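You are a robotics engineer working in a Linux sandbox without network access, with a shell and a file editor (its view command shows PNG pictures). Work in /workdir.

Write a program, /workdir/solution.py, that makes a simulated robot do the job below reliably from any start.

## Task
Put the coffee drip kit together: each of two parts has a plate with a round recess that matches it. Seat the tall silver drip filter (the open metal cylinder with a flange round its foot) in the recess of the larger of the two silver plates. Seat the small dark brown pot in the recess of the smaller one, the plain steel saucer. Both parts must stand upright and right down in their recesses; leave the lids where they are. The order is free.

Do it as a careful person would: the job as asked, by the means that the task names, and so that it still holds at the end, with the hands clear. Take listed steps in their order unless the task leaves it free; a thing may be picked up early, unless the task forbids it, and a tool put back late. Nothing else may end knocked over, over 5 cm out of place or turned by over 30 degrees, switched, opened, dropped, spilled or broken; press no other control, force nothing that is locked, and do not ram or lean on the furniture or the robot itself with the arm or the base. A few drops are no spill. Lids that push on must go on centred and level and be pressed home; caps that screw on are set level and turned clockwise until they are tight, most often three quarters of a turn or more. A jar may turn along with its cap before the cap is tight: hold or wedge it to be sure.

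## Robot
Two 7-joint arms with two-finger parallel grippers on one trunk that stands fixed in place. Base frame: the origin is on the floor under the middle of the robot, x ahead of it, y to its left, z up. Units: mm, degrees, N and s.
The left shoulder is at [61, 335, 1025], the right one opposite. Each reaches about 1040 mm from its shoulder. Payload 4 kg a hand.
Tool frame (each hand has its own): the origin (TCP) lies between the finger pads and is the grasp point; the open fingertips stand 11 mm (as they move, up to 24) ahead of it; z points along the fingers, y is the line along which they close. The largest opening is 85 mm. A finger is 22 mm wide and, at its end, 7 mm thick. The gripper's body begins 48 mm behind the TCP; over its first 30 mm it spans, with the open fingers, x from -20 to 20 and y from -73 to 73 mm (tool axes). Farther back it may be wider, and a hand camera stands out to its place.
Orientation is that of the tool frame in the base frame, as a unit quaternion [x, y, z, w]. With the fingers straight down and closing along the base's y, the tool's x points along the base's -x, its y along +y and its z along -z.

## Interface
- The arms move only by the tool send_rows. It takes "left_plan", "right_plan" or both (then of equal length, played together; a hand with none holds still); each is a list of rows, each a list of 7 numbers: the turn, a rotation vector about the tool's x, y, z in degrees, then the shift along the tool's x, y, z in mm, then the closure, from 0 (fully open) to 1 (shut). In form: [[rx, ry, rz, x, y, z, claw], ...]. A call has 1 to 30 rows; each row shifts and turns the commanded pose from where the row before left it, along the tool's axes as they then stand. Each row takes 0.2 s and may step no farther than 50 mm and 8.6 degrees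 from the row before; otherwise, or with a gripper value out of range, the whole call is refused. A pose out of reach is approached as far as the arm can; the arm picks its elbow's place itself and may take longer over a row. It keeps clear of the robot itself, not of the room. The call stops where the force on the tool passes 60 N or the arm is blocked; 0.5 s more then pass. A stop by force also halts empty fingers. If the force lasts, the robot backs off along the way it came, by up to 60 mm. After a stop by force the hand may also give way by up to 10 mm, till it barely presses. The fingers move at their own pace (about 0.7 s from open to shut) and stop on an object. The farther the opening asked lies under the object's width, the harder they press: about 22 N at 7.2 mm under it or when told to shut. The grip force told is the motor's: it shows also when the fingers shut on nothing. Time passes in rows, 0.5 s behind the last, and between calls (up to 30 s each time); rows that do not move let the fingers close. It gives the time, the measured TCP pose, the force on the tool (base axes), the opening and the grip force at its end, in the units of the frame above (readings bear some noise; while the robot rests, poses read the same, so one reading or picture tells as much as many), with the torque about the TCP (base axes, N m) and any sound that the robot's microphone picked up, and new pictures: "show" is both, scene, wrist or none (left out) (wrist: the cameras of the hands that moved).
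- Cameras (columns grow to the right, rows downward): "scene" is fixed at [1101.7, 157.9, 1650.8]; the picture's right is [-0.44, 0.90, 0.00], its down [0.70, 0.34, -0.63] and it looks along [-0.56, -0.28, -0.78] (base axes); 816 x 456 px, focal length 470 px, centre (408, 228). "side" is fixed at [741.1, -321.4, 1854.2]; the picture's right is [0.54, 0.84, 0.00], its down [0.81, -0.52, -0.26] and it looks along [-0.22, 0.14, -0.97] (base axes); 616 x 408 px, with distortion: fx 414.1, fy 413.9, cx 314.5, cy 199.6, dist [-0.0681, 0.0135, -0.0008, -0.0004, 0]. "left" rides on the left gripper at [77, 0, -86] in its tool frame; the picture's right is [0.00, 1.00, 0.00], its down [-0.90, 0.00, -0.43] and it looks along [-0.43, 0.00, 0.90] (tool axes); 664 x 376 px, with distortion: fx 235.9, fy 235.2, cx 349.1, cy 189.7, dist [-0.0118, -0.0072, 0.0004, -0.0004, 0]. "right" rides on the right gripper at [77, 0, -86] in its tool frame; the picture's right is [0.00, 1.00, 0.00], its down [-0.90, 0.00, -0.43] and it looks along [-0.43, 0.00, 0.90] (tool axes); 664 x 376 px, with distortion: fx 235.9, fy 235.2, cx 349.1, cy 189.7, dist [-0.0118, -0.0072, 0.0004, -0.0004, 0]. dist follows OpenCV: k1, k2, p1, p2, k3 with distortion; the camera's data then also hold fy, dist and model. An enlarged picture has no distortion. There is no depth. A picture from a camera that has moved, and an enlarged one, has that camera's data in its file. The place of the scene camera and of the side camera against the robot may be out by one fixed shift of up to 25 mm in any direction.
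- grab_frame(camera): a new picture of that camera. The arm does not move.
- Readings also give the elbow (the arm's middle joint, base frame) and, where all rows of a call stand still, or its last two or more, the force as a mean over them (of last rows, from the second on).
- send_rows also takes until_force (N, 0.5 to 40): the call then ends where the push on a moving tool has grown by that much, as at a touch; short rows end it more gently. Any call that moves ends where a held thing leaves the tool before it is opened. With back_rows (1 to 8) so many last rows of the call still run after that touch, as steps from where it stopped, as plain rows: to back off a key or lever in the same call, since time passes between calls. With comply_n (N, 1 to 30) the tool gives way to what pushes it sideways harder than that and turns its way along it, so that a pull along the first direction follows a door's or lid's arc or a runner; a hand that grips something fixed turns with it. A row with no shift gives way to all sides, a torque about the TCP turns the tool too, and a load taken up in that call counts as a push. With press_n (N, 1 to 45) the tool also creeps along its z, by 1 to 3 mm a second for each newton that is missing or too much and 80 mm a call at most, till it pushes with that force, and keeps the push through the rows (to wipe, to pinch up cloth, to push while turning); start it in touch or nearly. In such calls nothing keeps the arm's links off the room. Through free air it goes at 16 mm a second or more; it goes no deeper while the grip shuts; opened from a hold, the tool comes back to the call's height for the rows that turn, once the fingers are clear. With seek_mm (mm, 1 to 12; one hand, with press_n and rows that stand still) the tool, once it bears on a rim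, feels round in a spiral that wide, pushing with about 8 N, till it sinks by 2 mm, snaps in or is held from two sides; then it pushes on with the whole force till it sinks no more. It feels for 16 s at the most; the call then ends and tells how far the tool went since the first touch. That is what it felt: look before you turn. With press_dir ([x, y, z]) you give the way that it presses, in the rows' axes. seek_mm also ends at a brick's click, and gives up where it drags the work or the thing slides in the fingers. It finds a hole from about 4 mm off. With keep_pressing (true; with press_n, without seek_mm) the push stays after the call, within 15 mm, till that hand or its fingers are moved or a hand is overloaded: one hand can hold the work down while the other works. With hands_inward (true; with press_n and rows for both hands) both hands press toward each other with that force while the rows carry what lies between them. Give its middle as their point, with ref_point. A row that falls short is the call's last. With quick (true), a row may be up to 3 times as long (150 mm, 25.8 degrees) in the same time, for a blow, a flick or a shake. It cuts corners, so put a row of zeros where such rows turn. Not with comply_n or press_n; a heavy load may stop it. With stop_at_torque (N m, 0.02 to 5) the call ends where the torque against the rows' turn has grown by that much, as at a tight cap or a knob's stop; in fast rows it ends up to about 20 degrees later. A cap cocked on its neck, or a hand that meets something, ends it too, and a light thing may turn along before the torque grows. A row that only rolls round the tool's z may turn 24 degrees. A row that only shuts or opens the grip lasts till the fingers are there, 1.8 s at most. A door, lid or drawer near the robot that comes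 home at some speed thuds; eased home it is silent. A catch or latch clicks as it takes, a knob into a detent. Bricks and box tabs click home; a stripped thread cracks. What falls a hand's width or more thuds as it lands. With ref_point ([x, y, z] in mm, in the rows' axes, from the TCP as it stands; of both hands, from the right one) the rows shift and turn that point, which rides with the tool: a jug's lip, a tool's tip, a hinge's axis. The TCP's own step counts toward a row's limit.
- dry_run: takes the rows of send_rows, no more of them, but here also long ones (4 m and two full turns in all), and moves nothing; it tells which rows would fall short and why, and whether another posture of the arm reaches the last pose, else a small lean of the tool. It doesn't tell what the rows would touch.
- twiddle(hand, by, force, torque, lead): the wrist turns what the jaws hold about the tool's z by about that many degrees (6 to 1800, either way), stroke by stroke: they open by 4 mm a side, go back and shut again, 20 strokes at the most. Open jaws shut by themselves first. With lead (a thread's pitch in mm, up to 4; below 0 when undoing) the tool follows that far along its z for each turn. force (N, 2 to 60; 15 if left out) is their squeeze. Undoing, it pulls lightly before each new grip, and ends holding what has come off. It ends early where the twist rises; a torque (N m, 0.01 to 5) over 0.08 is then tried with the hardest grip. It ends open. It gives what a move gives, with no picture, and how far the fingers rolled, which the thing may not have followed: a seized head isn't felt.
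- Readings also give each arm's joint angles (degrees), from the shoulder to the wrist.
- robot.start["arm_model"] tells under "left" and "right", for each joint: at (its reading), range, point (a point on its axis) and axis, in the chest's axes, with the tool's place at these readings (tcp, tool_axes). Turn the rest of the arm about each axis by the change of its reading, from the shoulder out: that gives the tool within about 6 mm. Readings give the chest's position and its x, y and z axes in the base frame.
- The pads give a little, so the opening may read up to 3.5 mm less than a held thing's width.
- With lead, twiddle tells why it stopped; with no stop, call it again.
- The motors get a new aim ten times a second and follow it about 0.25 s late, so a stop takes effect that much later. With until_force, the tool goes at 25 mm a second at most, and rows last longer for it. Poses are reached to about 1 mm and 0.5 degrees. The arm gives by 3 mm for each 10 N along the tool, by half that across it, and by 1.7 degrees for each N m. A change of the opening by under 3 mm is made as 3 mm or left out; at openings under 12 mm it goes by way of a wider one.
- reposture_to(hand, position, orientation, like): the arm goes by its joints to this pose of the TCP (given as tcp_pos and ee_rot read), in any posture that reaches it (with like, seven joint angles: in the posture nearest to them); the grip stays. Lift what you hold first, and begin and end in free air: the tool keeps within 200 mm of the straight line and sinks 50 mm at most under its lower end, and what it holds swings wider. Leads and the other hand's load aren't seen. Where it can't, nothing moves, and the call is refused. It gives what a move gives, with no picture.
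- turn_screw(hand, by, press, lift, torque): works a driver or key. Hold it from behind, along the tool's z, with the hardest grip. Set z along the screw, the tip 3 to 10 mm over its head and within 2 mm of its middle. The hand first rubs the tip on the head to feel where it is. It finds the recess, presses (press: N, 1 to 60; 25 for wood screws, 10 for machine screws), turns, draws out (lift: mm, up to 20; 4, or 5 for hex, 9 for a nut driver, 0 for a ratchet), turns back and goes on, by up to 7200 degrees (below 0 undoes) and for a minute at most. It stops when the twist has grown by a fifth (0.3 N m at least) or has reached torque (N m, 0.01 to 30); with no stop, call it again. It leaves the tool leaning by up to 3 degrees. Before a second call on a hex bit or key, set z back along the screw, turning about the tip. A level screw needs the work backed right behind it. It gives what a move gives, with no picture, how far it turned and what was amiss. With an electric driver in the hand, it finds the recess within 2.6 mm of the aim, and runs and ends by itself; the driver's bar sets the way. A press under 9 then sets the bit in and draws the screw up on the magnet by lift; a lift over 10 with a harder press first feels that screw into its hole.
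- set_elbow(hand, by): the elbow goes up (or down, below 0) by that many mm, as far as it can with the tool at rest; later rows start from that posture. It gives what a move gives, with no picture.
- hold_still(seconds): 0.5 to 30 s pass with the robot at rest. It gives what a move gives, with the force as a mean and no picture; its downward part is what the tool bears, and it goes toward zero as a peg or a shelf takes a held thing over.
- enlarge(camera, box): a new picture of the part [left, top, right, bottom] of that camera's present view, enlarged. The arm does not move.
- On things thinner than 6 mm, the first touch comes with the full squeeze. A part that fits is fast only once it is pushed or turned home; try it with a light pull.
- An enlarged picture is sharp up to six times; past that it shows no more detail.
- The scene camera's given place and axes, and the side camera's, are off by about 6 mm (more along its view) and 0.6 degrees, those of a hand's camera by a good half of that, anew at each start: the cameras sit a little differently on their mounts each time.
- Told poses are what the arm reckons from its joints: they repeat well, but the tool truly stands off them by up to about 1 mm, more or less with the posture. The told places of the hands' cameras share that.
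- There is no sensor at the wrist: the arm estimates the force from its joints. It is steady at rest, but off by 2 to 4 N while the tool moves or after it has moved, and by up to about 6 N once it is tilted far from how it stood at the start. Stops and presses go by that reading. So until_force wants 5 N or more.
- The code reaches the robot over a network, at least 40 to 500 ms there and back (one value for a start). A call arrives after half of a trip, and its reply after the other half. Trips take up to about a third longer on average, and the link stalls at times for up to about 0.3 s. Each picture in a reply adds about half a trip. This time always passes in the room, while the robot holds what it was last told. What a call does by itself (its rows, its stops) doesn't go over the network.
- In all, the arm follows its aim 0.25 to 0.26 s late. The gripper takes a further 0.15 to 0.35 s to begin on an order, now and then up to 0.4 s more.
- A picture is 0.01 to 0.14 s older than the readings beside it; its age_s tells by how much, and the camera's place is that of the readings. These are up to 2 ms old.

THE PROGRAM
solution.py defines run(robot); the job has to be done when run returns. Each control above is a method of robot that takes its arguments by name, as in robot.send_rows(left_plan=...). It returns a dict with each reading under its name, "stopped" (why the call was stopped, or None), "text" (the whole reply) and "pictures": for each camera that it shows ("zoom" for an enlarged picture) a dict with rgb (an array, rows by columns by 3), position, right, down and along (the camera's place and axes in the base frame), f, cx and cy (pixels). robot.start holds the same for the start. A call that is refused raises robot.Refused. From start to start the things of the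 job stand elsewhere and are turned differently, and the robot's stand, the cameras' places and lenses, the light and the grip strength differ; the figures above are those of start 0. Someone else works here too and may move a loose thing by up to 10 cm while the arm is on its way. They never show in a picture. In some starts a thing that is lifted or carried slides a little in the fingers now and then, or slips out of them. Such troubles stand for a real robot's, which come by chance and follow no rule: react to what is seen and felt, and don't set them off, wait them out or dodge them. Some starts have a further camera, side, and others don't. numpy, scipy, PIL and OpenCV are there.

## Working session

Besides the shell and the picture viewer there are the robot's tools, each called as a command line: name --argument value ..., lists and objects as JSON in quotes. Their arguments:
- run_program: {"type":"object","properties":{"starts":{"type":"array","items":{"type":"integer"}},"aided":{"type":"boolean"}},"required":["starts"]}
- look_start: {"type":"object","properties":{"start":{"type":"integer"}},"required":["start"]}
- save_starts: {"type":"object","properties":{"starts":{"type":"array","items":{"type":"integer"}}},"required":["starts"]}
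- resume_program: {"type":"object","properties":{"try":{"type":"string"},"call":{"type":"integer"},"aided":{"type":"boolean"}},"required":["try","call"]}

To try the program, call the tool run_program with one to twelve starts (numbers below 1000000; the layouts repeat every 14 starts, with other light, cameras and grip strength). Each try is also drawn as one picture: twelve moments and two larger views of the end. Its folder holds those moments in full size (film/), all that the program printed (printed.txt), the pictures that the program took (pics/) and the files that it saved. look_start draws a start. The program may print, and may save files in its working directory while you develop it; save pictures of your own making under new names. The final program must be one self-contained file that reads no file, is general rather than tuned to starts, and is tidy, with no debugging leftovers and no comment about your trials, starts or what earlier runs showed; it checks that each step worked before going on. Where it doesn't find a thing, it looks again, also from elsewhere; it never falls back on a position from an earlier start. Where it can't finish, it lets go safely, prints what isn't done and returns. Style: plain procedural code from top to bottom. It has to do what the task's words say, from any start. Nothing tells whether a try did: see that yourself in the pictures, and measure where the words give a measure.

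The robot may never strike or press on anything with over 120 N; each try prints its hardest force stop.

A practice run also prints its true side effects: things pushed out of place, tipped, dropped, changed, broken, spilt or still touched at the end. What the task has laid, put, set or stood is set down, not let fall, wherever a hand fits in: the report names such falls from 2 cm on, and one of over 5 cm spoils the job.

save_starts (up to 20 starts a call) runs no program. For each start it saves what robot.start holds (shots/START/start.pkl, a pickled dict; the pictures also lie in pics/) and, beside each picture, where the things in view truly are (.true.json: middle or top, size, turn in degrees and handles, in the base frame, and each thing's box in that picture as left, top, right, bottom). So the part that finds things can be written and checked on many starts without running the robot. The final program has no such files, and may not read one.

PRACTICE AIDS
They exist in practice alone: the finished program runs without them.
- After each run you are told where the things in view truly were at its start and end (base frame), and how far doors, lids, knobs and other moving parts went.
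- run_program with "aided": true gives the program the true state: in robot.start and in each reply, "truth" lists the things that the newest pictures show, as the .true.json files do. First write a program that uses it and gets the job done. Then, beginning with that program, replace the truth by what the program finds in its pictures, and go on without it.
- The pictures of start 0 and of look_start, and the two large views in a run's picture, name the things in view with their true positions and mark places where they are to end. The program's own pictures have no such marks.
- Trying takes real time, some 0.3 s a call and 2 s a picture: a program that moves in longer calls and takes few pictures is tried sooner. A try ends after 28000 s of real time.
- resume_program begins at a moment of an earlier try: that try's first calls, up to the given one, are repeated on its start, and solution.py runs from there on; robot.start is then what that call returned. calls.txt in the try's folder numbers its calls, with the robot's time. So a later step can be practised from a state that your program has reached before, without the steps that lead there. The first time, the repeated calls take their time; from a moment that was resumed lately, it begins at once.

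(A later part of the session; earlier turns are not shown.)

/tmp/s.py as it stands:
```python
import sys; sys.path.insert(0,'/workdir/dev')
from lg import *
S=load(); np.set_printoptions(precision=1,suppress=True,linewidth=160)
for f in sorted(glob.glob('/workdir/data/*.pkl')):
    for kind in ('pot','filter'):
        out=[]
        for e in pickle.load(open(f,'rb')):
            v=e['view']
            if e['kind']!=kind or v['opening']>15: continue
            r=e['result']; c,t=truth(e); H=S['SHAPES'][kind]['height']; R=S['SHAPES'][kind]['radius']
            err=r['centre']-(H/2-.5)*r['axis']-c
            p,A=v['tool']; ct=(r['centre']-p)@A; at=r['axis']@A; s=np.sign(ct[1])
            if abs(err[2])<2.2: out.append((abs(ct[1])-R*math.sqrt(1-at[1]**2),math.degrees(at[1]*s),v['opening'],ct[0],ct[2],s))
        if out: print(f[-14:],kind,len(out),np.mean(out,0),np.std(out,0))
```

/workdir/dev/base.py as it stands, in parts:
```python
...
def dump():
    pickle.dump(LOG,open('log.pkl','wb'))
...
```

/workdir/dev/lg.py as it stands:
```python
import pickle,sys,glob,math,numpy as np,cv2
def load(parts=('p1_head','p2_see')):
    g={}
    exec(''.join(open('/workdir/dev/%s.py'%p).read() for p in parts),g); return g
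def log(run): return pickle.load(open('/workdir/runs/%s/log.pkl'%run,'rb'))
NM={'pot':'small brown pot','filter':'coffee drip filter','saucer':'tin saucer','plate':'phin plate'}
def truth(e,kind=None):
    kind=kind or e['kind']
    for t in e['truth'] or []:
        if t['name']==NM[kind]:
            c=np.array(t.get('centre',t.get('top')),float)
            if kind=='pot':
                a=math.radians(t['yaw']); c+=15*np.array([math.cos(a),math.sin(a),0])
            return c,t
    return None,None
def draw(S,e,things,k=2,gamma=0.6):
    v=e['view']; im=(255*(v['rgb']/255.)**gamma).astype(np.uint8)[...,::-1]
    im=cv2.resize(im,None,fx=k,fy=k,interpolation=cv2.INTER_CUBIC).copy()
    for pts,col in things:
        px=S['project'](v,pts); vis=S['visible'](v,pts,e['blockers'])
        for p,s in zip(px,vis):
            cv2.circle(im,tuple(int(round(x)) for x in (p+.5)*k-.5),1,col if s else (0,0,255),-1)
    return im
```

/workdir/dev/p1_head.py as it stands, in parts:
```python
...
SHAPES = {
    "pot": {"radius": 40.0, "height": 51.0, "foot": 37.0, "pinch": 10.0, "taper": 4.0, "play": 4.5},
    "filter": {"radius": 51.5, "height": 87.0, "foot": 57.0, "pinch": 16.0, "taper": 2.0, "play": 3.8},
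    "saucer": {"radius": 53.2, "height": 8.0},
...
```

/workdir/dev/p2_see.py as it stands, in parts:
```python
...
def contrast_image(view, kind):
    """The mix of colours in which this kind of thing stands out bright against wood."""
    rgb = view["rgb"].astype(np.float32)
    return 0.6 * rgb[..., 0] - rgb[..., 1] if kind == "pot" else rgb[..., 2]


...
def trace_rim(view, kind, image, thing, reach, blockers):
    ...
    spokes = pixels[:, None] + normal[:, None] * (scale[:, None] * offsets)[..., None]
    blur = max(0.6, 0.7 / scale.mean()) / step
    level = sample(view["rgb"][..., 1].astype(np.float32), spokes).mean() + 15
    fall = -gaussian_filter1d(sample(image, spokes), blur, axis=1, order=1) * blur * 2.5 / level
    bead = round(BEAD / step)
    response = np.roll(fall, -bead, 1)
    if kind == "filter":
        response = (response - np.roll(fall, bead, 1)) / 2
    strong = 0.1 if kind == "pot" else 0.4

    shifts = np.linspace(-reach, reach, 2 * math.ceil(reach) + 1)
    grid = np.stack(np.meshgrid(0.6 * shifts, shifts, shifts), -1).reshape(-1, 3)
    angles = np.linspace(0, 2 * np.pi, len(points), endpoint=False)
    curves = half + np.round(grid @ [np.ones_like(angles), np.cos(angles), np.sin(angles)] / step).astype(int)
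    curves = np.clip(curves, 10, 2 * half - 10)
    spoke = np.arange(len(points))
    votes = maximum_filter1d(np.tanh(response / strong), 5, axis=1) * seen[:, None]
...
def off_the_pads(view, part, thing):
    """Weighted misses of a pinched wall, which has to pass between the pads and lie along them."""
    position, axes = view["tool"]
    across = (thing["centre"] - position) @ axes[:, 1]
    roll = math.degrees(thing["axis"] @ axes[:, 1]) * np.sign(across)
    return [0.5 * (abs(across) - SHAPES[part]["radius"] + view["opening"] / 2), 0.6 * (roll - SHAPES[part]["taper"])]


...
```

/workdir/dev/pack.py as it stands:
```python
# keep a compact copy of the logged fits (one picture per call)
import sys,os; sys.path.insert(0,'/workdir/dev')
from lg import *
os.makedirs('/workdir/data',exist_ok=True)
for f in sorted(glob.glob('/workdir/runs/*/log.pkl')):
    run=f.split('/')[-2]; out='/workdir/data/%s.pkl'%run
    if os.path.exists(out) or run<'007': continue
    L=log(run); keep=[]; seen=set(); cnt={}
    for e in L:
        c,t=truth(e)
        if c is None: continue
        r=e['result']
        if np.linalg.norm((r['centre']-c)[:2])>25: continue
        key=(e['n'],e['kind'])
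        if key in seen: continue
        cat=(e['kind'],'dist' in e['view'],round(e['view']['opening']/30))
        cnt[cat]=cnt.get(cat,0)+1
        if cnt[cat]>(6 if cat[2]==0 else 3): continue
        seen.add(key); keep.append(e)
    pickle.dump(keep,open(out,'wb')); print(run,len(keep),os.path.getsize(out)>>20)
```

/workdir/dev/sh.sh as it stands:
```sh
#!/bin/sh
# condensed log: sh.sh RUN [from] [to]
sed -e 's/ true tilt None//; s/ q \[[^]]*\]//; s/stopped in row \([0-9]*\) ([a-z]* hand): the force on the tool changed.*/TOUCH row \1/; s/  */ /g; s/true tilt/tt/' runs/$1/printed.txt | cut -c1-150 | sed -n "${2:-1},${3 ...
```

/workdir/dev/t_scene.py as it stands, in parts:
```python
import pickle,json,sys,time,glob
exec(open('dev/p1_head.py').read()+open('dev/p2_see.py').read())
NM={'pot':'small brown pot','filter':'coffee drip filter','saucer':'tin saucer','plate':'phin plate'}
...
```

run_program --starts '[3,5,6,7,9,10,11,12]' --aided true

```text
start 3: the program ran to its end; ended at 138 s after 89 calls; force stops 0; side effects: none; picture: runs/009_start3/film.png
truly, at the start (base frame, mm): coffee drip filter middle [891.0, -191.0, 804.0], turned 6.0 degrees; phin plate top [885.0, -12.0, 764.0], turned 28.0 degrees; small brown pot middle [824.0, 338.0, 786.0], turned 177.0 degrees; tin saucer top [750.0, 149.0, 764.0], turned 89.0 degrees; steel saucer middle [750.0, 149.0, 765.0], turned 89.0 degrees
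truly, at the end (base frame, mm): coffee drip filter middle [886.0, -12.0, 808.0], turned 16.0 degrees; phin plate top [885.0, -12.0, 764.0], turned 28.0 degrees; small brown pot middle [762.0, 145.0, 790.0], turned 161.0 degrees; tin saucer top [750.0, 149.0, 764.0], turned 89.0 degrees; filter lid middle [808.0, -376.0, 778.0], turned -87.0 degrees; steel saucer middle [750.0, 149.0, 765.0], turned 89.0 degrees; tall glass middle [751.0, -629.0, 835.0], turned -87.0 degrees
11.  766.9] lean 0.0 foot  seen 0.41 sup 1.00 ERR [-1.3  1.  -1.1] true tilt None
SEATED? filter True off 2.3 lean 0.4 dz 1.2
   #88 t=135 send left [687.5, 70.4, 1040.5] w 85.1 F [0.4, -1.5, 0.0] q [20, 35, -5, 64, 3, 57, -1]  
   #89 t=138 repo left [560.1, 335.4, 1060.0] w 85.1 F [1.7, -3.3, 0.0] q [1, 12, 2, 93, -1, 54, 2]  
The pot is seated in the saucer.
The filter is seated in the plate.

start 5: the program ran to its end; ended at 138 s after 110 calls; force stops 0; side effects: none; picture: runs/009_start5/film.png
truly, at the start (base frame, mm): coffee drip filter middle [634.0, -350.0, 804.0], turned -104.0 degrees; phin plate top [754.0, -164.0, 764.0], turned -95.0 degrees; small brown pot middle [842.0, 344.0, 786.0], turned 116.0 degrees; tin saucer top [775.0, 148.0, 764.0], turned 32.0 degrees; filter plate middle [754.0, -164.0, 765.0], turned -95.0 degrees
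truly, at the end (base frame, mm): coffee drip filter middle [754.0, -164.0, 808.0], turned -87.0 degrees; phin plate top [754.0, -164.0, 764.0], turned -95.0 degrees; small brown pot middle [776.0, 134.0, 790.0], turned 100.0 degrees; tin saucer top [775.0, 148.0, 764.0], turned 32.0 degrees; filter lid middle [693.0, -510.0, 778.0], turned -95.0 degrees; filter plate middle [754.0, -164.0, 765.0], turned -95.0 degrees; steel saucer middle [775.0, 148.0, 765.0], turned 32.0 degrees
truly, parts that move: tare button slides from 0 (shut) to 1 (open) mm: -0 at the start, -0 to -0 on the way, -0 at the end; power button slides from 0 (shut) to 1 (open) mm: -0 at the start, -0 to -0 on the way, -0 at the end
67.8] lean 0.0 foot  seen 0.42 sup 1.00 ERR [-0.6 -1.8 -0.2] true tilt None
SEATED? filter True off 1.5 lean 0.8 dz -0.1
   #109 t=137 send right [537.3, -217.7, 1041.2] w 84.7 F [1.3, -0.3, 1.7] q [10, 12, -4, 98, 1, 50, 0]  
   #110 t=138 repo right [561.2, -335.8, 1060.2] w 84.7 F [1.2, 0.8, 3.4] q [1, 13, 2, 93, -2, 54, 2]  
The pot is seated in the saucer.
The filter is seated in the plate.

start 6: the program ran to its end; ended at 113 s after 89 calls; force stops 0; side effects: none; picture: runs/009_start6/film.png
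truly, at the start (base frame, mm): coffee drip filter middle [705.0, -242.0, 804.0], turned -170.0 degrees; phin plate top [788.0, -68.0, 764.0], turned -85.0 degrees; small brown pot middle [756.0, 299.0, 786.0], turned 34.0 degrees; tin saucer top [694.0, 139.0, 764.0], turned 127.0 degrees; steel saucer middle [694.0, 139.0, 765.0], turned 127.0 degrees
truly, at the end (base frame, mm): coffee drip filter middle [790.0, -67.0, 808.0], turned -160.0 degrees; phin plate top [788.0, -68.0, 764.0], turned -85.0 degrees; small brown pot middle [681.0, 135.0, 790.0], turned 18.0 degrees; tin saucer top [694.0, 139.0, 764.0], turned 127.0 degrees; filter lid middle [789.0, -419.0, 778.0], turned -85.0 degrees; steel saucer middle [694.0, 139.0, 765.0], turned 127.0 degrees
7.9] lean 0.0 foot  seen 0.42 sup 1.00 ERR [ 0.2 -1.2 -0.1] true tilt None
SEATED? filter True off 3.7 lean 0.9 dz -0.1
   #88 t=111 send right [579.3, -145.9, 1040.8] w 85.1 F [-2.1, 1.2, -2.2] q [15, 20, -6, 87, 3, 53, -1]  
   #89 t=113 repo right [561.3, -333.9, 1060.4] w 85.1 F [0.7, 1.1, -2.2] q [1, 13, 2, 93, -1, 55, 1]  
The pot is seated in the saucer.
The filter is seated in the plate.

start 7: the program ran to its end; ended at 129 s after 115 calls; force stops 0; side effects: none; picture: runs/009_start7/film.png
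truly, at the start (base frame, mm): coffee drip filter middle [811.0, -328.0, 804.0], turned -74.0 degrees; phin plate top [825.0, -122.0, 764.0], turned -88.0 degrees; small brown pot middle [727.0, 354.0, 786.0], turned -166.0 degrees; tin saucer top [802.0, 45.0, 764.0], turned 95.0 degrees
truly, at the end (base frame, mm): coffee drip filter middle [824.0, -122.0, 808.0], turned -60.0 degrees; phin plate top [825.0, -122.0, 764.0], turned -88.0 degrees; small brown pot middle [817.0, 41.0, 790.0], turned 162.0 degrees; tin saucer top [802.0, 45.0, 764.0], turned 95.0 degrees; filter lid middle [807.0, -472.0, 778.0], turned -88.0 degrees
.3] lean 0.0 foot  seen 0.40 sup 1.00 ERR [-1.4  0.6 -0.7] true tilt None
SEATED? filter True off 0.9 lean 0.6 dz -0.6
   #114 t=127 send right [608.9, -181.8, 1040.4] w 85.1 F [-0.8, -0.1, 1.3] q [12, 22, -5, 83, 3, 55, -1]  
   #115 t=129 repo right [561.4, -334.7, 1059.6] w 85.1 F [-0.5, 1.1, 1.6] q [0, 13, 1, 93, 0, 54, 1]  
The pot is seated in the saucer.
The filter is seated in the plate.

start 9: the program ran to its end; ended at 128 s after 91 calls; force stops 0; side effects: none; picture: runs/009_start9/film.png
truly, at the start (base frame, mm): coffee drip filter middle [738.0, -365.0, 804.0], turned -162.0 degrees; phin plate top [690.0, -167.0, 764.0], turned 177.0 degrees; small brown pot middle [677.0, 98.0, 786.0], turned -170.0 degrees; tin saucer top [841.0, 156.0, 764.0], turned 155.0 degrees; filter plate middle [690.0, -167.0, 765.0], turned 177.0 degrees
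truly, at the end (base frame, mm): coffee drip filter middle [691.0, -166.0, 808.0], turned -144.0 degrees; phin plate top [690.0, -167.0, 764.0], turned 177.0 degrees; small brown pot middle [853.0, 158.0, 790.0], turned -165.0 degrees; tin saucer top [841.0, 156.0, 764.0], turned 155.0 degrees; filter plate middle [690.0, -167.0, 765.0], turned 177.0 degrees; filter lid middle [691.0, -529.0, 778.0], turned -93.0 degrees; steel saucer middle [841.0, 156.0, 765.0], turned 155.0 degrees
truly, parts that move: tare button slides from 0 (shut) to 1 (open) mm: -0 at the start, -0 to -0 on the way, -0 at the end; power button slides from 0 (shut) to 1 (open) mm: -0 at the start, -0 to -0 on the way, -0 at the end
6.8  769.9] lean 0.0 foot  seen 0.42 sup 1.00 ERR [0.6 0.2 1.9] true tilt None
SEATED? filter True off 2.1 lean 1.0 dz -0.5
   #90 t=126 send right [475.0, -224.3, 1039.7] w 85.3 F [0.9, -1.5, 1.4] q [8, 4, -6, 107, 0, 48, 1]  
   #91 t=128 repo right [561.2, -335.6, 1059.8] w 85.3 F [0.6, 0.6, 0.0] q [0, 13, 1, 93, -1, 55, 2]  
The pot is seated in the saucer.
The filter is seated in the plate.

start 10: the program ran to its end; ended at 153 s after 113 calls; force stops 0; side effects: none; picture: runs/009_start10/film.png
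truly, at the start (base frame, mm): coffee drip filter middle [633.0, -312.0, 804.0], turned 175.0 degrees; phin plate top [723.0, -84.0, 764.0], turned -24.0 degrees; small brown pot middle [800.0, 210.0, 786.0], turned 101.0 degrees; tin saucer top [657.0, 104.0, 764.0], turned -96.0 degrees; steel saucer middle [657.0, 104.0, 765.0], turned -96.0 degrees
truly, at the end (base frame, mm): coffee drip filter middle [724.0, -82.0, 808.0], turned -168.0 degrees; phin plate top [723.0, -84.0, 764.0], turned -24.0 degrees; small brown pot middle [656.0, 92.0, 790.0], turned 87.0 degrees; tin saucer top [657.0, 104.0, 764.0], turned -96.0 degrees; filter lid middle [691.0, -467.0, 778.0], turned -94.0 degrees; steel saucer middle [657.0, 104.0, 765.0], turned -96.0 degrees; filter plate middle [723.0, -84.0, 765.0], turned -24.0 degrees; tall glass middle [602.0, -711.0, 835.0], turned -94.0 degrees
truly, parts that move: tare button slides from 0 (shut) to 1 (open) mm: -0 at the start, -0 to -0 on the way, -0 at the end
9. ] lean 0.0 foot  seen 0.44 sup 1.00 ERR [-0.6  2.1  1. ] true tilt None
SEATED? filter True off 3.7 lean 1.0 dz -0.5
   #112 t=151 send right [514.3, -161.7, 1039.5] w 84.9 F [0.3, -1.4, 0.2] q [14, 12, -8, 98, 2, 50, -1]  
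   #113 t=153 repo right [562.0, -336.0, 1059.6] w 84.9 F [0.3, 0.4, 0.3] q [0, 13, 1, 93, -1, 54, 2]  
The pot is seated in the saucer.
The filter is seated in the plate.

start 11: the program ran to its end; ended at 106 s after 94 calls; force stops 0; side effects: none; picture: runs/009_start11/film.png
truly, at the start (base frame, mm): coffee drip filter middle [738.0, -296.0, 804.0], turned -174.0 degrees; phin plate top [821.0, -101.0, 764.0], turned -87.0 degrees; small brown pot middle [738.0, 266.0, 786.0], turned -78.0 degrees; tin saucer top [846.0, 57.0, 764.0], turned 130.0 degrees; tall glass middle [752.0, -705.0, 835.0], turned -87.0 degrees
truly, at the end (base frame, mm): coffee drip filter middle [820.0, -98.0, 808.0], turned -161.0 degrees; phin plate top [821.0, -101.0, 764.0], turned -87.0 degrees; small brown pot middle [846.0, 71.0, 790.0], turned -88.0 degrees; tin saucer top [846.0, 57.0, 764.0], turned 130.0 degrees; filter lid middle [809.0, -452.0, 778.0], turned -87.0 degrees
68.1] lean 0.0 foot  seen 0.42 sup 1.00 ERR [-1.2 -0.1  0.1] true tilt None
SEATED? filter True off 1.8 lean 0.6 dz -1.6
   #93 t=104 send right [606.4, -167.6, 1040.7] w 84.8 F [0.1, -1.5, 1.2] q [13, 23, -4, 83, 2, 55, -1]  
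   #94 t=106 repo right [561.3, -334.9, 1059.4] w 84.8 F [0.7, 0.5, -0.5] q [1, 13, 2, 93, -1, 54, 2]  
The pot is seated in the saucer.
The filter is seated in the plate.

start 12: the program ran to its end; ended at 224 s after 143 calls; force stops 0; side effects: none; picture: runs/009_start12/film.png
truly, at the start (base frame, mm): coffee drip filter middle [733.0, -261.0, 804.0], turned 22.0 degrees; phin plate top [739.0, -95.0, 764.0], turned 91.0 degrees; small brown pot middle [803.0, 366.0, 786.0], turned -9.0 degrees; tin saucer top [784.0, 75.0, 764.0], turned 144.0 degrees
truly, at the end (base frame, mm): coffee drip filter middle [739.0, -92.0, 808.0], turned 37.0 degrees; phin plate top [739.0, -95.0, 764.0], turned 91.0 degrees; small brown pot middle [773.0, 85.0, 790.0], turned -44.0 degrees; tin saucer top [784.0, 75.0, 764.0], turned 144.0 degrees; filter lid middle [808.0, -438.0, 778.0], turned -86.0 degrees; filter plate middle [739.0, -95.0, 765.0], turned 91.0 degrees
3] lean 0.0 foot  seen 0.41 sup 1.00 ERR [-0.9  1.7  0.3] true tilt None
SEATED? filter True off 2.9 lean 0.7 dz -0.5
   #142 t=222 send right [527.6, -168.5, 1040.3] w 85.0 F [-2.6, -1.1, 0.4] q [13, 13, -7, 97, 2, 50, -1]  
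   #143 t=224 repo right [561.2, -335.6, 1059.8] w 85.0 F [-1.1, 0.1, 0.3] q [0, 13, 1, 93, -1, 54, 2]  
The pot is seated in the saucer.
The filter is seated in the plate.
```

```bash
cd /workdir; cat > dev/sum.sh <<'E'
#!/bin/sh
for d in runs/$1_start*; do printf "%s: " ${d#runs/}; grep -o "SEATED? [a-z]* [TF].*\|^PINCH [a-z]* [a-z]*\|tilt [0-9]*')\|PUT_DOWN\|PICK_UP [a-z]* False\|stopped in row.*\|'[^']*\(sound\|hear\)[^']*'\|^Not done.*\|^The robot.*" $d/printed.txt | sed -e 's/stopped in row.*as much as.*/T/; s/SEATED? \(.\)[a-z]* \(.\)[a-z]* off/\1?\2/; s/ lean / /; s/ dz / /; s/PINCH/PIN/' | cut -c1-120 | tr '\n' '|'; echo; done
E
chmod +x dev/sum.sh; dev/sum.sh 009; for s in 11 10; do n=$(grep -n "LET_GO" runs/009_start$s/printed.txt | tail -1 | cut -d: -f1); dev/sh.sh 009_start$s $((n-11)) $((n+8)); echo; done
```

```text
009_start10: p?F 183.8 0.6 -5.0|PIN pot left|tilt 16')|T|PUT_DOWN|p?F 112.9 0.3 -4.9|PIN pot left|tilt 16')|p?T 0.6 0.7 -0.6|f?F 244.2 0.9 -4.0|PIN filter right|tilt 15')|f?T 3.6 1.0 -0.4|p?T 0.5 0.8 -0.3|f?T 3.7 1.0 -0.5|
009_start11: p?F 222.8 0.6 -4.2|PIN pot left|tilt 27')|p?T 0.4 1.2 1.0|f?F 211.2 1.2 -4.4|PIN filter right|tilt 21')|f?T 2.7 0.7 -0.5|p?T 0.3 1.3 1.3|f?T 1.8 0.6 -1.6|
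009_start12: p?F 289.6 0.1 -4.4|PIN pot left|tilt 16')|PICK_UP pot False|p?F 340.9 0.6 -4.4|PIN pot left|tilt 16')|T|PUT_DOWN|p?F 307.3 0.4 -4.7|PIN pot left|tilt 16')|T|PUT_DOWN|p?F 155.8 0.4 -4.5|PIN pot left|tilt 16')|p?T 1.3 1.3 1.0|f?F 165.7 0.7 -3.8|PIN filter right|tilt 15')|f?T 2.8 0.7 -0.6|p?T 1.1 1.4 1.2|f?T 2.9 0.7 -0.5|
009_start3: p?F 198.2 1.0 -4.2|PIN pot left|tilt 16')|T|p?T 1.5 1.9 0.7|f?F 179.3 1.2 -3.7|PIN filter right|tilt 35')|T|f?T 2.4 0.9 0.2|p?T 1.7 1.8 0.8|f?T 2.3 0.4 1.2|
009_start5: p?F 216.7 0.1 -4.3|PIN pot left|tilt 18')|PICK_UP pot False|p?F 186.5 0.2 -4.4|PIN pot left|tilt 16')|T|p?T 0.7 0.6 0.0|f?F 220.6 0.6 -3.5|PIN filter right|tilt 15')|T|f?T 1.2 0.7 -0.1|p?T 0.7 0.3 -0.3|f?T 1.5 0.8 -0.1|
009_start6: p?F 182.9 0.4 -4.6|PIN pot left|tilt 16')|p?T 0.8 2.3 0.8|f?F 192.2 0.8 -3.5|PIN filter right|tilt 17')|f?T 3.4 0.9 -0.4|p?T 1.1 2.4 0.4|f?T 3.7 0.9 -0.1|
009_start7: p?F 318.2 0.7 -4.7|PIN pot left|tilt 21')|T|PUT_DOWN|p?F 202.1 0.3 -4.7|PIN pot left|tilt 21')|p?T 1.9 0.3 -0.1|f?F 206.8 0.4 -4.6|PIN filter right|tilt 21')|f?T 0.9 0.6 -0.3|p?T 2.2 0.3 -1.2|f?T 0.9 0.6 -0.6|
009_start9: p?F 188.5 1.8 -3.9|PIN pot left|tilt 21')|p?T 1.0 1.0 0.4|f?F 204.2 0.9 -3.8|PIN filter right|tilt 15')|T|f?T 2.1 1.0 -0.6|p?T 1.3 0.8 0.6|f?T 2.1 1.0 -0.5|
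 #62 t=76 send right [789.4, -88.9, 862.8] w 5.6 F [-0.4, -1.1, -1.7] 
 fit #63 filter [ 805.9 -133.5 875.8] lean 0.5 foot [ 806.4 -132.9 788.8] seen 0.53 sup 1.00 ERR [ 0.1 -2.2 -1.2] tt 1
 fit #63 plate fixz [ 820.1 -101.8 767.7] lean 0.0 foot seen 0.50 sup 1.00 ERR [-0.9 -0.8 -0.3]
 #64 t=78 send right [803.0, -57.4, 860.5] w 5.6 F [0.2, -1.6, -1.6] 
 fit #65 filter [ 821. -101.3 874.1] lean 0.2 foot [ 820.7 -101.4 787.1] seen 0.53 sup 1.00 ERR [-0.2 -2.4 -0.9] tt 0
 fit #65 plate fixz [ 820.2 -101. 767.7] lean 0.0 foot seen 0.28 sup 1.00 ERR [-0.8 0. -0.3]
 #66 t=81 send right [802.6, -56.6, 836.0] w 5.6 F [-1.0, -0.6, 1.3] 
 fit #67 filter [ 820.7 -100.4 849.6] lean 0.3 foot [ 820.3 -100.6 762.7] seen 0.53 sup 1.00 ERR [-0.5 -1.5 -1.3] tt 0
 fit #67 plate fixz [ 820.3 -101.1 767.7] lean 0.0 foot seen 0.28 sup 1.00 ERR [-0.7 -0.1 -0.3]
 #68 t=83 send right [802.7, -56.6, 835.2] w 36.0 F [0.1, -1.7, 0.5] 
 #69 t=84 send right [802.2, -57.0, 903.5] w 36.0 F [-0.5, 0.2, -2.2] 
LET_GO
 #70 t=85 send right [803.1, -56.6, 905.9] w 36.0 F [0.3, 0.2, -1.4] 
 #71 t=86 send right [722.0, -131.2, 923.0] w 84.8 F [0.8, 0.1, -0.8] 
 fit #72 filter [820.2 -99.3 850.3] lean 0.4 foot [820.4 -98.7 763.3] seen 1.00 sup 0.99 ERR [ 0.3 -1. -0.7] tt 0
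 fit #73 filter zoom [820.1 -99.6 850.4] lean 0.7 foot [820.6 -98.8 763.4] seen 1.00 sup 0.97 ERR [ 0.4 -1.2 -0.6] tt 0
 #74 t=88 send right [722.1, -131.1, 922.6] w 84.8 F [0.7, 0.1, -0.9] 
 fit #75 plate [ 820.2 -101.1 768.7] lean 0.0 foot seen 0.42 sup 1.00 ERR [-0.8 -0.1 0.7]
 fit #76 plate zoom [ 820. -101.4 768. ] lean 0.0 foot seen 0.42 sup 1.00 ERR [-1. -0.4 -0. ]
SEATED? filter True off 2.7 lean 0.7 dz -0.5

 #81 t=114 send right [689.5, -72.3, 859.4] w 5.9 F [0.3, 0.0, -1.0] 
 fit #82 filter [ 709.9 -114.7 875.9] lean 0.3 foot [ 710.1 -115.2 788.9] seen 0.52 sup 1.00 ERR [ 0. 0. -0.1] tt 0
 fit #82 plate fixz [722.5 -81.9 768.5] lean 0.0 foot seen 0.52 sup 1.00 ERR [-0.5 2.1 0.5]
 #83 t=116 send right [700.2, -40.0, 861.1] w 5.9 F [-0.1, 0.3, -3.1] 
 fit #84 filter [722. -82.5 875.7] lean 0.1 foot [722.1 -82.4 788.7] seen 0.52 sup 1.00 ERR [ 0. 0.6 -0.3] tt 0
 fit #84 plate fixz [722.5 -82.1 768.5] lean 0.0 foot seen 0.33 sup 1.00 ERR [-0.5 1.9 0.5]
 #85 t=120 send right [702.1, -39.3, 835.8] w 5.9 F [-0.4, 0.7, 2.7] 
 fit #86 filter [724.1 -81.3 851.1] lean 0.1 foot [724.2 -81.5 764.1] seen 0.52 sup 1.00 ERR [0.1 0.6 0.1] tt 0
 fit #86 plate fixz [722.4 -82.1 768.5] lean 0.0 foot seen 0.29 sup 1.00 ERR [-0.6 1.9 0.5]
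 #87 t=123 send right [701.5, -39.4, 833.2] w 36.0 F [1.1, -0.1, 0.5] 
 #88 t=124 send right [701.9, -39.1, 904.8] w 36.0 F [0.4, 0.2, -1.1] 
LET_GO
 #89 t=125 send right [702.0, -38.9, 904.9] w 36.0 F [0.0, 0.2, -0.4] 
 #90 t=127 send right [627.8, -118.8, 923.4] w 84.9 F [0.2, 0.8, -0.3] 
 fit #91 filter [724. -79.9 851.9] lean 0.6 foot [724.6 -79.4 764.9] seen 1.00 sup 0.99 ERR [0.3 2.3 0.9] tt 0
 fit #92 filter zoom [723.9 -80.2 851.7] lean 1.0 foot [725. -79.3 764.7] seen 1.00 sup 0.98 ERR [0.4 2.3 0.7] tt 0
 #93 t=128 send right [627.1, -118.7, 923.3] w 84.9 F [0.5, 0.7, -0.6] 
 fit #94 plate [723.1 -81.7 769.5] lean 0.0 foot seen 0.44 sup 1.00 ERR [0.1 2.3 1.5]
 fit #95 plate zoom [722.5 -81.8 769.2] lean 0.0 foot seen 0.44 sup 1.00 ERR [-0.5 2.2 1.2]
SEATED? filter True off 3.6 lean 1.0 dz -0.4
```

```bash
cd /workdir; for s in 7 10 12; do for n in $(grep -n "PUT_DOWN" runs/009_start$s/printed.txt | cut -d: -f1); do dev/sh.sh 009_start$s $((n-17)) $((n-3)) | grep -v saucer; echo; done; done
```

```text
 #16 t=31 send left [719.4, 277.8, 827.6] w 8.5 F [1.6, 1.5, -2.2] 
 fit #17 pot [721.2 313.2 833. ] lean 6.2 foot [726.6 312.3 782.3] seen 0.47 sup 0.81 ERR [-0.4 -0.4 -5.8] tt 3
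 #18 t=33 send left [719.3, 278.1, 834.1] w 6.4 F [0.7, 1.5, -2.0] 
 fit #19 pot [723.3 314.5 844. ] lean 2.5 foot [725.5 314.3 793. ] seen 0.49 sup 0.97 ERR [ 0.1 0.2 -1. ] tt 3
 #20 t=34 send left [729.6, 240.1, 829.4] w 6.4 F [0.0, 1.4, -0.2] 
 fit #21 pot [736.4 275.7 839.7] lean 0.3 foot [736.6 275.7 788.7] seen 0.49 sup 0.98 ERR [ 0.4 -0.2 0.7] tt 0
 #22 t=36 send left [739.2, 201.0, 830.4] w 4.8 F [1.8, 0.9, 2.4] 
 fit #23 pot [750.4 238.9 813.5] lean 0.3 foot [750.6 239.1 762.5] seen 0.56 sup 0.99 ERR [ 0.5 -1. 1.5] tt 2
 #24 t=38 send left [738.9, 202.1, 830.2] w 4.8 F [1.1, 1.0, 1.7] TOUCH row 4
 #25 t=39 send left [739.1, 202.0, 830.3] w 36.1 F [1.7, 1.1, 1.0] 

 fit #10 pot [796.8 223.6 809.5] lean 0.7 foot [796.6 223. 758.5] seen 0.82 sup 0.91 ERR [-0.4 -1.4 -1.5] tt 0
 #11 t=31 send left [797.0, 261.9, 799.9] w 36.0 F [0.4, 0.9, -0.6] 
 #12 t=33 send left [797.2, 261.8, 800.3] w 5.9 F [0.5, 0.9, -0.2] 
 fit #13 pot [795.2 225.6 810.5] lean 0.5 foot [795.2 226. 759.5] seen 0.49 sup 0.98 ERR [-0.5 -1.1 -0.5] tt 0
PICK_UP pot True
 #14 t=35 send left [797.9, 262.1, 829.3] w 5.9 F [0.6, -0.5, 0.3] 
 fit #15 pot [795.7 225.9 839.5] lean 0.5 foot [795.7 226.3 788.5] seen 0.48 sup 0.98 ERR [ 0.1 -0.7 -0.5] tt 0
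 #16 t=37 send left [771.0, 237.3, 829.0] w 5.9 F [-0.2, 1.2, -0.4] 
 fit #17 pot [767.5 201.2 839.5] lean 0.3 foot [767.2 201.1 788.5] seen 0.49 sup 0.98 ERR [-0.1 -0.8 -0.5] tt 1
 #18 t=39 send left [745.5, 214.1, 828.8] w 5.3 F [1.3, 0.0, -0.5] 
 fit #19 pot [738.5 177.4 837. ] lean 0.8 foot [739.2 177.3 786. ] seen 0.47 sup 0.60 ERR [-3.1 -0.6 -3. ] tt 5
 #20 t=44 send left [745.6, 213.7, 802.9] w 5.3 F [-0.8, -0.6, -0.1] TOUCH row 17
 #21 t=46 send left [745.6, 213.7, 803.0] w 36.0 F [-0.9, -0.7, -0.5] 

PINCH pot left (array([791.5, 378.8, 801.1]), 'tilt 16')
 #20 t=46 send left [792.5, 375.6, 854.9] w 35.9 F [1.1, 1.4, 0.8] 
 fit #21 pot [791.8 416.1 810.4] lean 0.7 foot [791.1 416. 759.4] seen 0.82 sup 1.00 ERR [-1.4 0.4 -0.6] tt 0
 #22 t=50 send left [791.6, 379.3, 800.6] w 35.9 F [-0.2, 1.8, 1.3] 
 #23 t=52 send left [791.6, 379.2, 801.0] w 5.9 F [-0.3, 1.6, 1.4] 
 fit #24 pot [792.4 414.7 813. ] lean 1.3 foot [793.5 415.1 762. ] seen 0.50 sup 0.90 ERR [ 0.2 -1.5 2. ] tt 0
PICK_UP pot True
 #25 t=55 send left [791.3, 379.8, 827.8] w 5.9 F [-0.1, 0.6, -1.5] 
 fit #26 pot [791.9 416.1 839.6] lean 1.0 foot [792.8 416.1 788.6] seen 0.50 sup 0.90 ERR [-0.4 -1.3 1.6] tt 0
 #27 t=57 send left [789.1, 341.6, 828.4] w 5.1 F [0.9, 2.4, 1.7] 
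 fit #28 pot [793.1 381.5 811.7] lean 0.2 foot [793.2 381.6 760.7] seen 0.58 sup 0.97 ERR [-1.1 0.2 -0.3] tt 1
 #29 t=60 send left [789.1, 342.5, 828.4] w 5.1 F [0.2, 1.7, 0.8] TOUCH row 4
 #30 t=62 send left [789.0, 342.4, 828.2] w 35.9 F [0.2, 2.1, 0.0] 

 fit #47 pot [791.2 344.8 839.7] lean 0.4 foot [791.1 345.2 788.7] seen 0.49 sup 0.90 ERR [-1.9 0.1 -0.3] tt 1
 #48 t=87 send left [784.5, 269.8, 825.9] w 6.2 F [0.1, 1.9, -0.9] 
 fit #49 pot [789.9 306.2 835.6] lean 0.4 foot [790. 305.9 784.6] seen 0.50 sup 0.90 ERR [-0.7 0.2 0.6] tt 0
 #50 t=90 send left [780.6, 230.9, 825.3] w 6.2 F [-0.4, 2.5, 0.0] 
 fit #51 pot [788.1 267.2 835.2] lean 0.6 foot [787.5 267.3 784.2] seen 0.50 sup 0.95 ERR [-0.7 0.8 0.2] tt 1
 #52 t=92 send left [777.6, 192.8, 828.7] w 4.7 F [-0.7, 1.1, 1.5] 
 fit #53 pot [789.5 231. 811.6] lean 0.3 foot [789.8 231. 760.6] seen 0.58 sup 1.00 ERR [-1. -0. -0.4] tt 1
 #54 t=95 send left [778.0, 193.3, 828.6] w 4.7 F [-0.2, 2.1, 2.0] TOUCH row 4
 #55 t=97 send left [778.0, 193.2, 828.6] w 35.9 F [-0.1, 2.2, 1.9] 
```

```bash
cd /workdir; python3 dev/pack.py; cat > /tmp/v.py <<'E'
import sys; sys.path.insert(0,'/workdir/dev')
from lg import *
S=load(); ims=[]; hard=[]
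for run,n,kind in (('009_start7',17,'pot'),('009_start10',19,'pot'),('009_start7',23,'pot'),('009_start12',26,'pot')):
    e=[e for e in log(run) if e['n']==n and e['kind']==kind][0]; r=e['result']; hard.append(e)
    ims.append(draw(S,e,[(S['circle'](r['centre'],r['axis'],S['SHAPES'][kind]['radius']),(0,255,0))],k=3)[380:1000,900:1750])
pickle.dump(hard,open('/workdir/dev/hard.pkl','wb'))
cv2.imwrite('/tmp/a.png',np.vstack([np.hstack(ims[:2]),np.hstack(ims[2:])]))
E
python3 /tmp/v.py; dev/sh.sh 009_start7 16 28 | grep -v saucer
```

```text
009_start10 51 30
009_start11 50 28
009_start12 52 30
009_start3 50 28
009_start5 50 28
009_start6 50 28
009_start7 51 29
009_start9 50 28
PINCH pot left (array([709.8, 315.9, 800.8]), 'tilt 21')
 #9 t=23 send left [710.8, 316.1, 855.3] w 35.6 F [3.3, 0.4, 1.4] 
 fit #10 pot [713. 351.6 810.5] lean 1.1 foot [712.2 351. 759.5] seen 0.78 sup 0.98 ERR [ 0.2 1. -0.5] tt 0
 #11 t=26 send left [709.0, 316.4, 800.1] w 35.6 F [2.8, 1.4, 1.5] 
 #12 t=28 send left [709.0, 316.4, 800.4] w 6.9 F [2.9, 0.7, 1.8] 
 fit #13 pot [711.4 351.8 811.5] lean 1.0 foot [712.3 352.1 760.5] seen 0.49 sup 0.98 ERR [ 0.3 0.1 -0.5] tt 1
PICK_UP pot True
 #14 t=30 send left [709.6, 316.2, 828.6] w 6.9 F [1.3, 1.0, 0.2] 
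 fit #15 pot [711.9 351.7 840. ] lean 1.1 foot [712.8 352.1 789.1] seen 0.48 sup 1.00 ERR [-0.2 0. 0.1] tt 1
 #16 t=31 send left [719.4, 277.8, 827.6] w 8.5 F [1.6, 1.5, -2.2] 
 fit #17 pot [721.2 313.2 833. ] lean 6.2 foot [726.6 312.3 782.3] seen 0.47 sup 0.81 ERR [-0.4 -0.4 -5.8] tt 3
```

View /tmp/a.png

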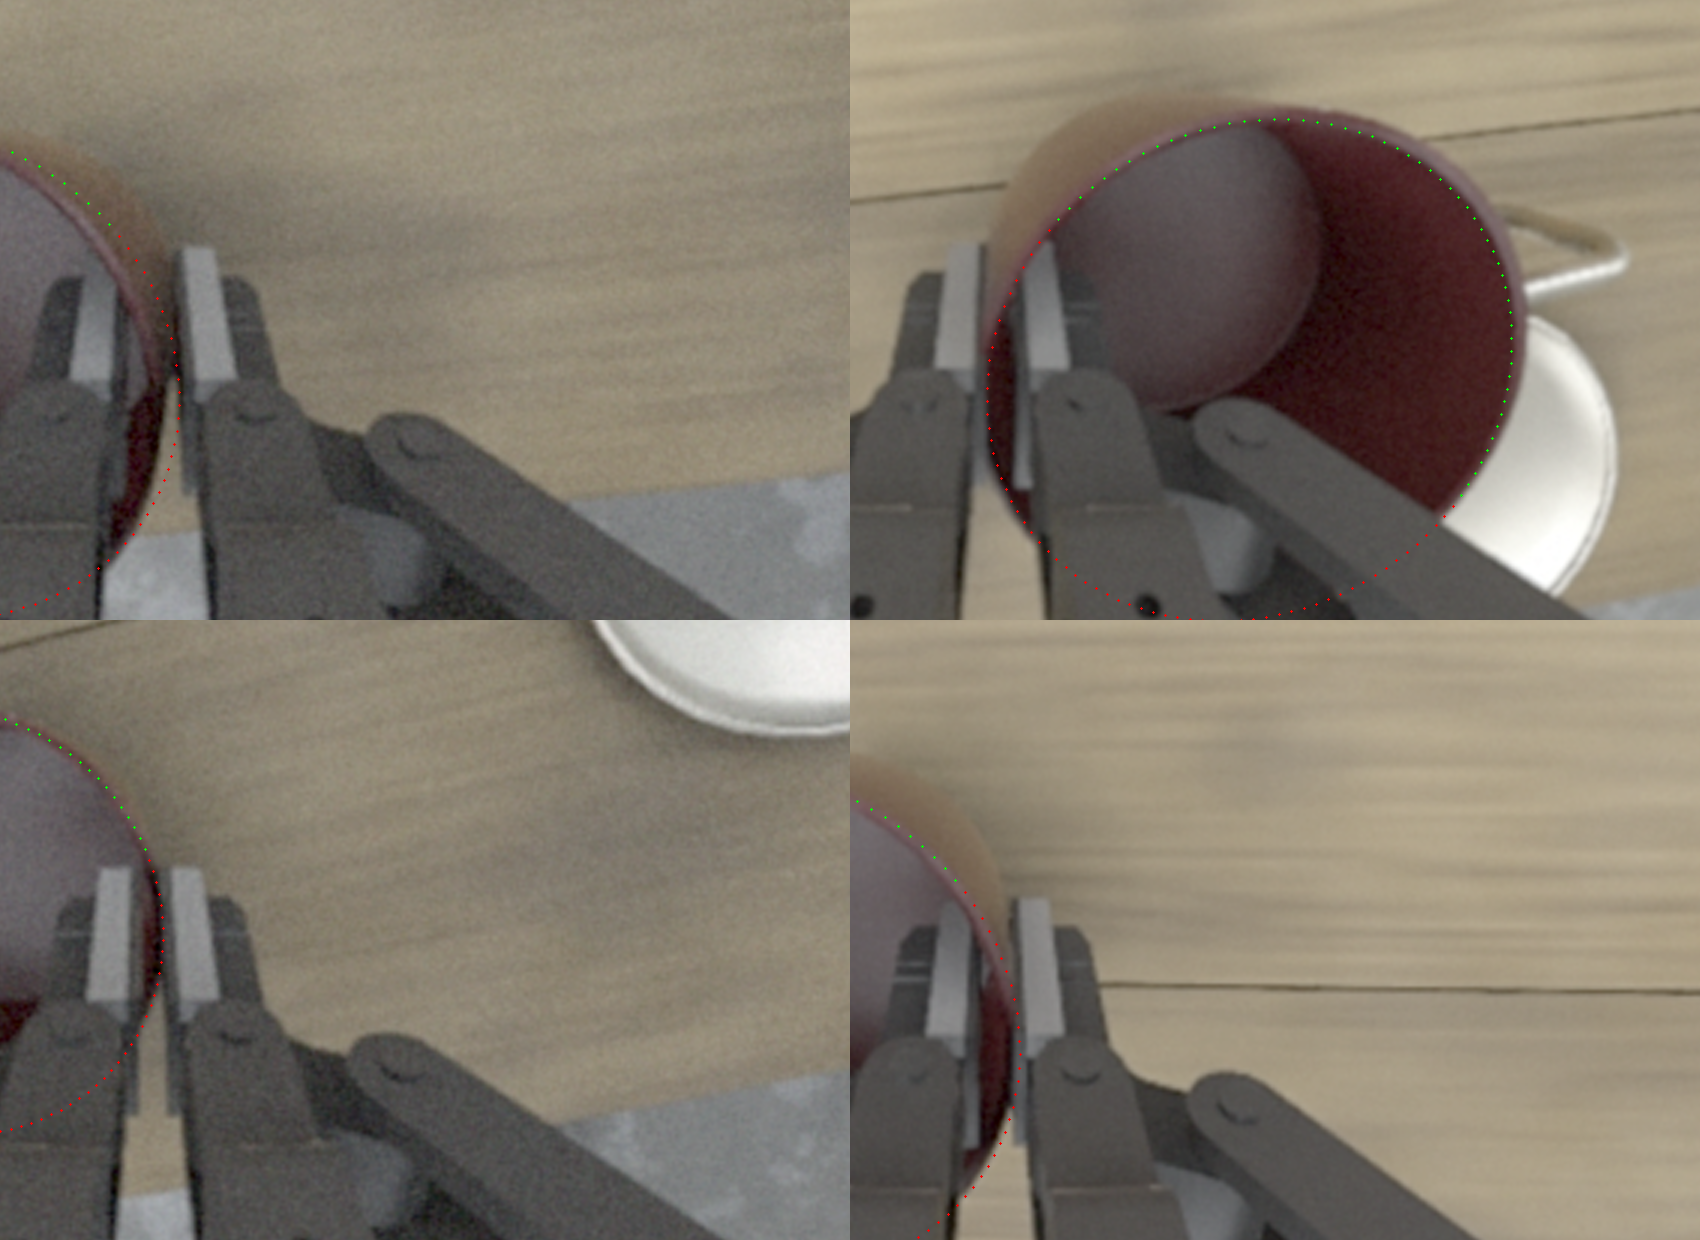

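```bash
cd /workdir; python3 - <<'E'
s=open('dev/p2_see.py').read()
s=s.replace('0.6 * rgb[..., 0] - rgb[..., 1]','MIX * rgb[..., 0] - rgb[..., 1]').replace('strong = 0.1 if','strong = STRONG if')
s=s.replace('''SHAPES[part]["radius"] + view["opening"] / 2)''','''SHAPES[part]["offset"])''')
open('dev/p2_see.py','w').write(s+'\nMIX=0.6;STRONG=0.1\n')
s=open('dev/p1_head.py').read()
s=s.replace('"pinch": 10.0,','"pinch": 10.0, "offset": 37.0,').replace('"pinch": 16.0,','"pinch": 16.0, "offset": 47.5,')
open('dev/p1_head.py','w').write(s)
E
cp dev/hard.pkl data/009_hard.pkl; rm runs/009*/log.pkl
sed -i 's/^    rows={}/    exec(W,S); rows={}/' dev/t_held.py; sed -i 's/^    kind=e\[.kind.\]; v=e\[.view.\]; part=kind in(.pot.,.filter.)/&\n    if len(sys.argv)>2 and kind not in sys.argv[2]: continue/' dev/t_free.py
(python3 -W ignore dev/t_held.py "['MIX=0.6','MIX=0.7','MIX=0.8','MIX=0.8;STRONG=0.06']" > /tmp/h.txt &) ; for m in "MIX=0.6" "MIX=0.7" "MIX=0.8;STRONG=0.06"; do echo $m; python3 dev/t_free.py "$m" pot; done; sleep 20; cat /tmp/h.txt
```

```text
MIX=0.6
pot    wide ajar all    22 mean [-0.4 -0.3 -0.6  0.2 -0.6  9.4] sd [ 0.8  1.1  1.4  0.9  1.0  0.6] minsup 0.82
pot    wide open all    48 mean [ 0.3 -0.4 -2.0 -0.4  1.0  8.8] sd [ 1.0  1.1  1.3  1.8  1.3  0.8] minsup 0.71
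pot    zoom open all    48 mean [-0.2 -0.3  0.2  0.7 -0.0  9.6] sd [ 1.0  1.0  1.0  0.7  0.3  0.4] minsup 0.83
MIX=0.7
pot    wide ajar all    22 mean [-0.4 -0.3 -0.8  0.3 -0.8  9.4] sd [ 0.8  1.2  1.5  0.9  1.2  0.5] minsup 0.83
pot    wide open all    48 mean [ 0.1 -0.4 -1.7 -0.7  0.5  8.9] sd [ 1.0  0.9  1.3  1.4  1.2  0.7] minsup 0.72
pot    zoom open all    48 mean [-0.3 -0.3  0.1  0.5 -0.1  9.7] sd [ 1.0  1.0  1.0  0.6  0.3  0.3] minsup 0.87
MIX=0.8;STRONG=0.06
low /workdir/data/008_start5.pkl 45 pot 1.0 0.5916666666666667
pot    wide ajar all    22 mean [-0.4 -0.3 -1.0  0.4 -0.9  9.4] sd [ 0.8  1.2  1.7  1.0  1.4  0.5] minsup 0.85
pot    wide open all    47 mean [-0.1 -0.5 -1.5 -1.3  0.2  9.2] sd [ 1.0  0.9  1.4  1.7  1.0  0.5] minsup 0.78
pot    zoom open all    48 mean [-0.4 -0.3  0.0  0.1 -0.2  9.8] sd [ 1.0  1.0  1.0  0.5  0.3  0.2] minsup 0.91
```

```bash
cd /workdir; sleep 45; cat /tmp/h.txt
```

```text
MIX=0.6 pot 96 mean [-0.4  0.5  0.2 -0.1  0.0  0.2  9.5] sd [ 1.0  1.2  1.8  0.9  0.6  0.3  0.7] max [ 2.9  3.1  9.0  3.9  1.3  0.8] minsup 6.0
MIX=0.6 filter 93 mean [-0.1  0.2  0.2  0.2 -0.2  0.1  9.9] sd [ 0.6  0.7  1.1  0.5  0.5  0.3  0.2] max [ 1.5  1.6  2.4  1.8  1.7  0.7] minsup 8.4
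MIX=0.7 pot 96 mean [-0.4  0.4  0.3 -0.1  0.0  0.2  9.6] sd [ 1.0  1.1  1.8  1.0  0.5  0.2  0.6] max [ 3.0  3.0  8.0  4.6  1.1  0.8] minsup 6.0
MIX=0.7 filter 93 mean [-0.1  0.2  0.2  0.2 -0.2  0.1  9.9] sd [ 0.6  0.7  1.1  0.5  0.5  0.3  0.2] max [ 1.5  1.6  2.4  1.8  1.7  0.7] minsup 8.4
MIX=0.8 pot 96 mean [-0.4  0.4  0.4 -0.1  0.1  0.2  9.6] sd [ 1.0  1.1  1.8  0.9  0.5  0.2  0.6] max [ 3.1  2.7  7.8  4.0  1.0  0.8] minsup 6.2
MIX=0.8 filter 93 mean [-0.1  0.2  0.2  0.2 -0.2  0.1  9.9] sd [ 0.6  0.7  1.1  0.5  0.5  0.3  0.2] max [ 1.5  1.6  2.4  1.8  1.7  0.7] minsup 8.4
MIX=0.8;STRONG=0.06 pot 96 mean [-0.4  0.4  0.4  0.0  0.1  0.2  9.6] sd [ 1.1  1.1  1.9  1.0  0.5  0.2  0.7] max [ 3.4  2.7  7.9  5.5  1.0  0.8] minsup 6.2
MIX=0.8;STRONG=0.06 filter 93 mean [-0.1  0.2  0.2  0.2 -0.2  0.1  9.9] sd [ 0.6  0.7  1.1  0.5  0.5  0.3  0.2] max [ 1.5  1.6  2.4  1.8  1.7  0.7] minsup 8.4
```

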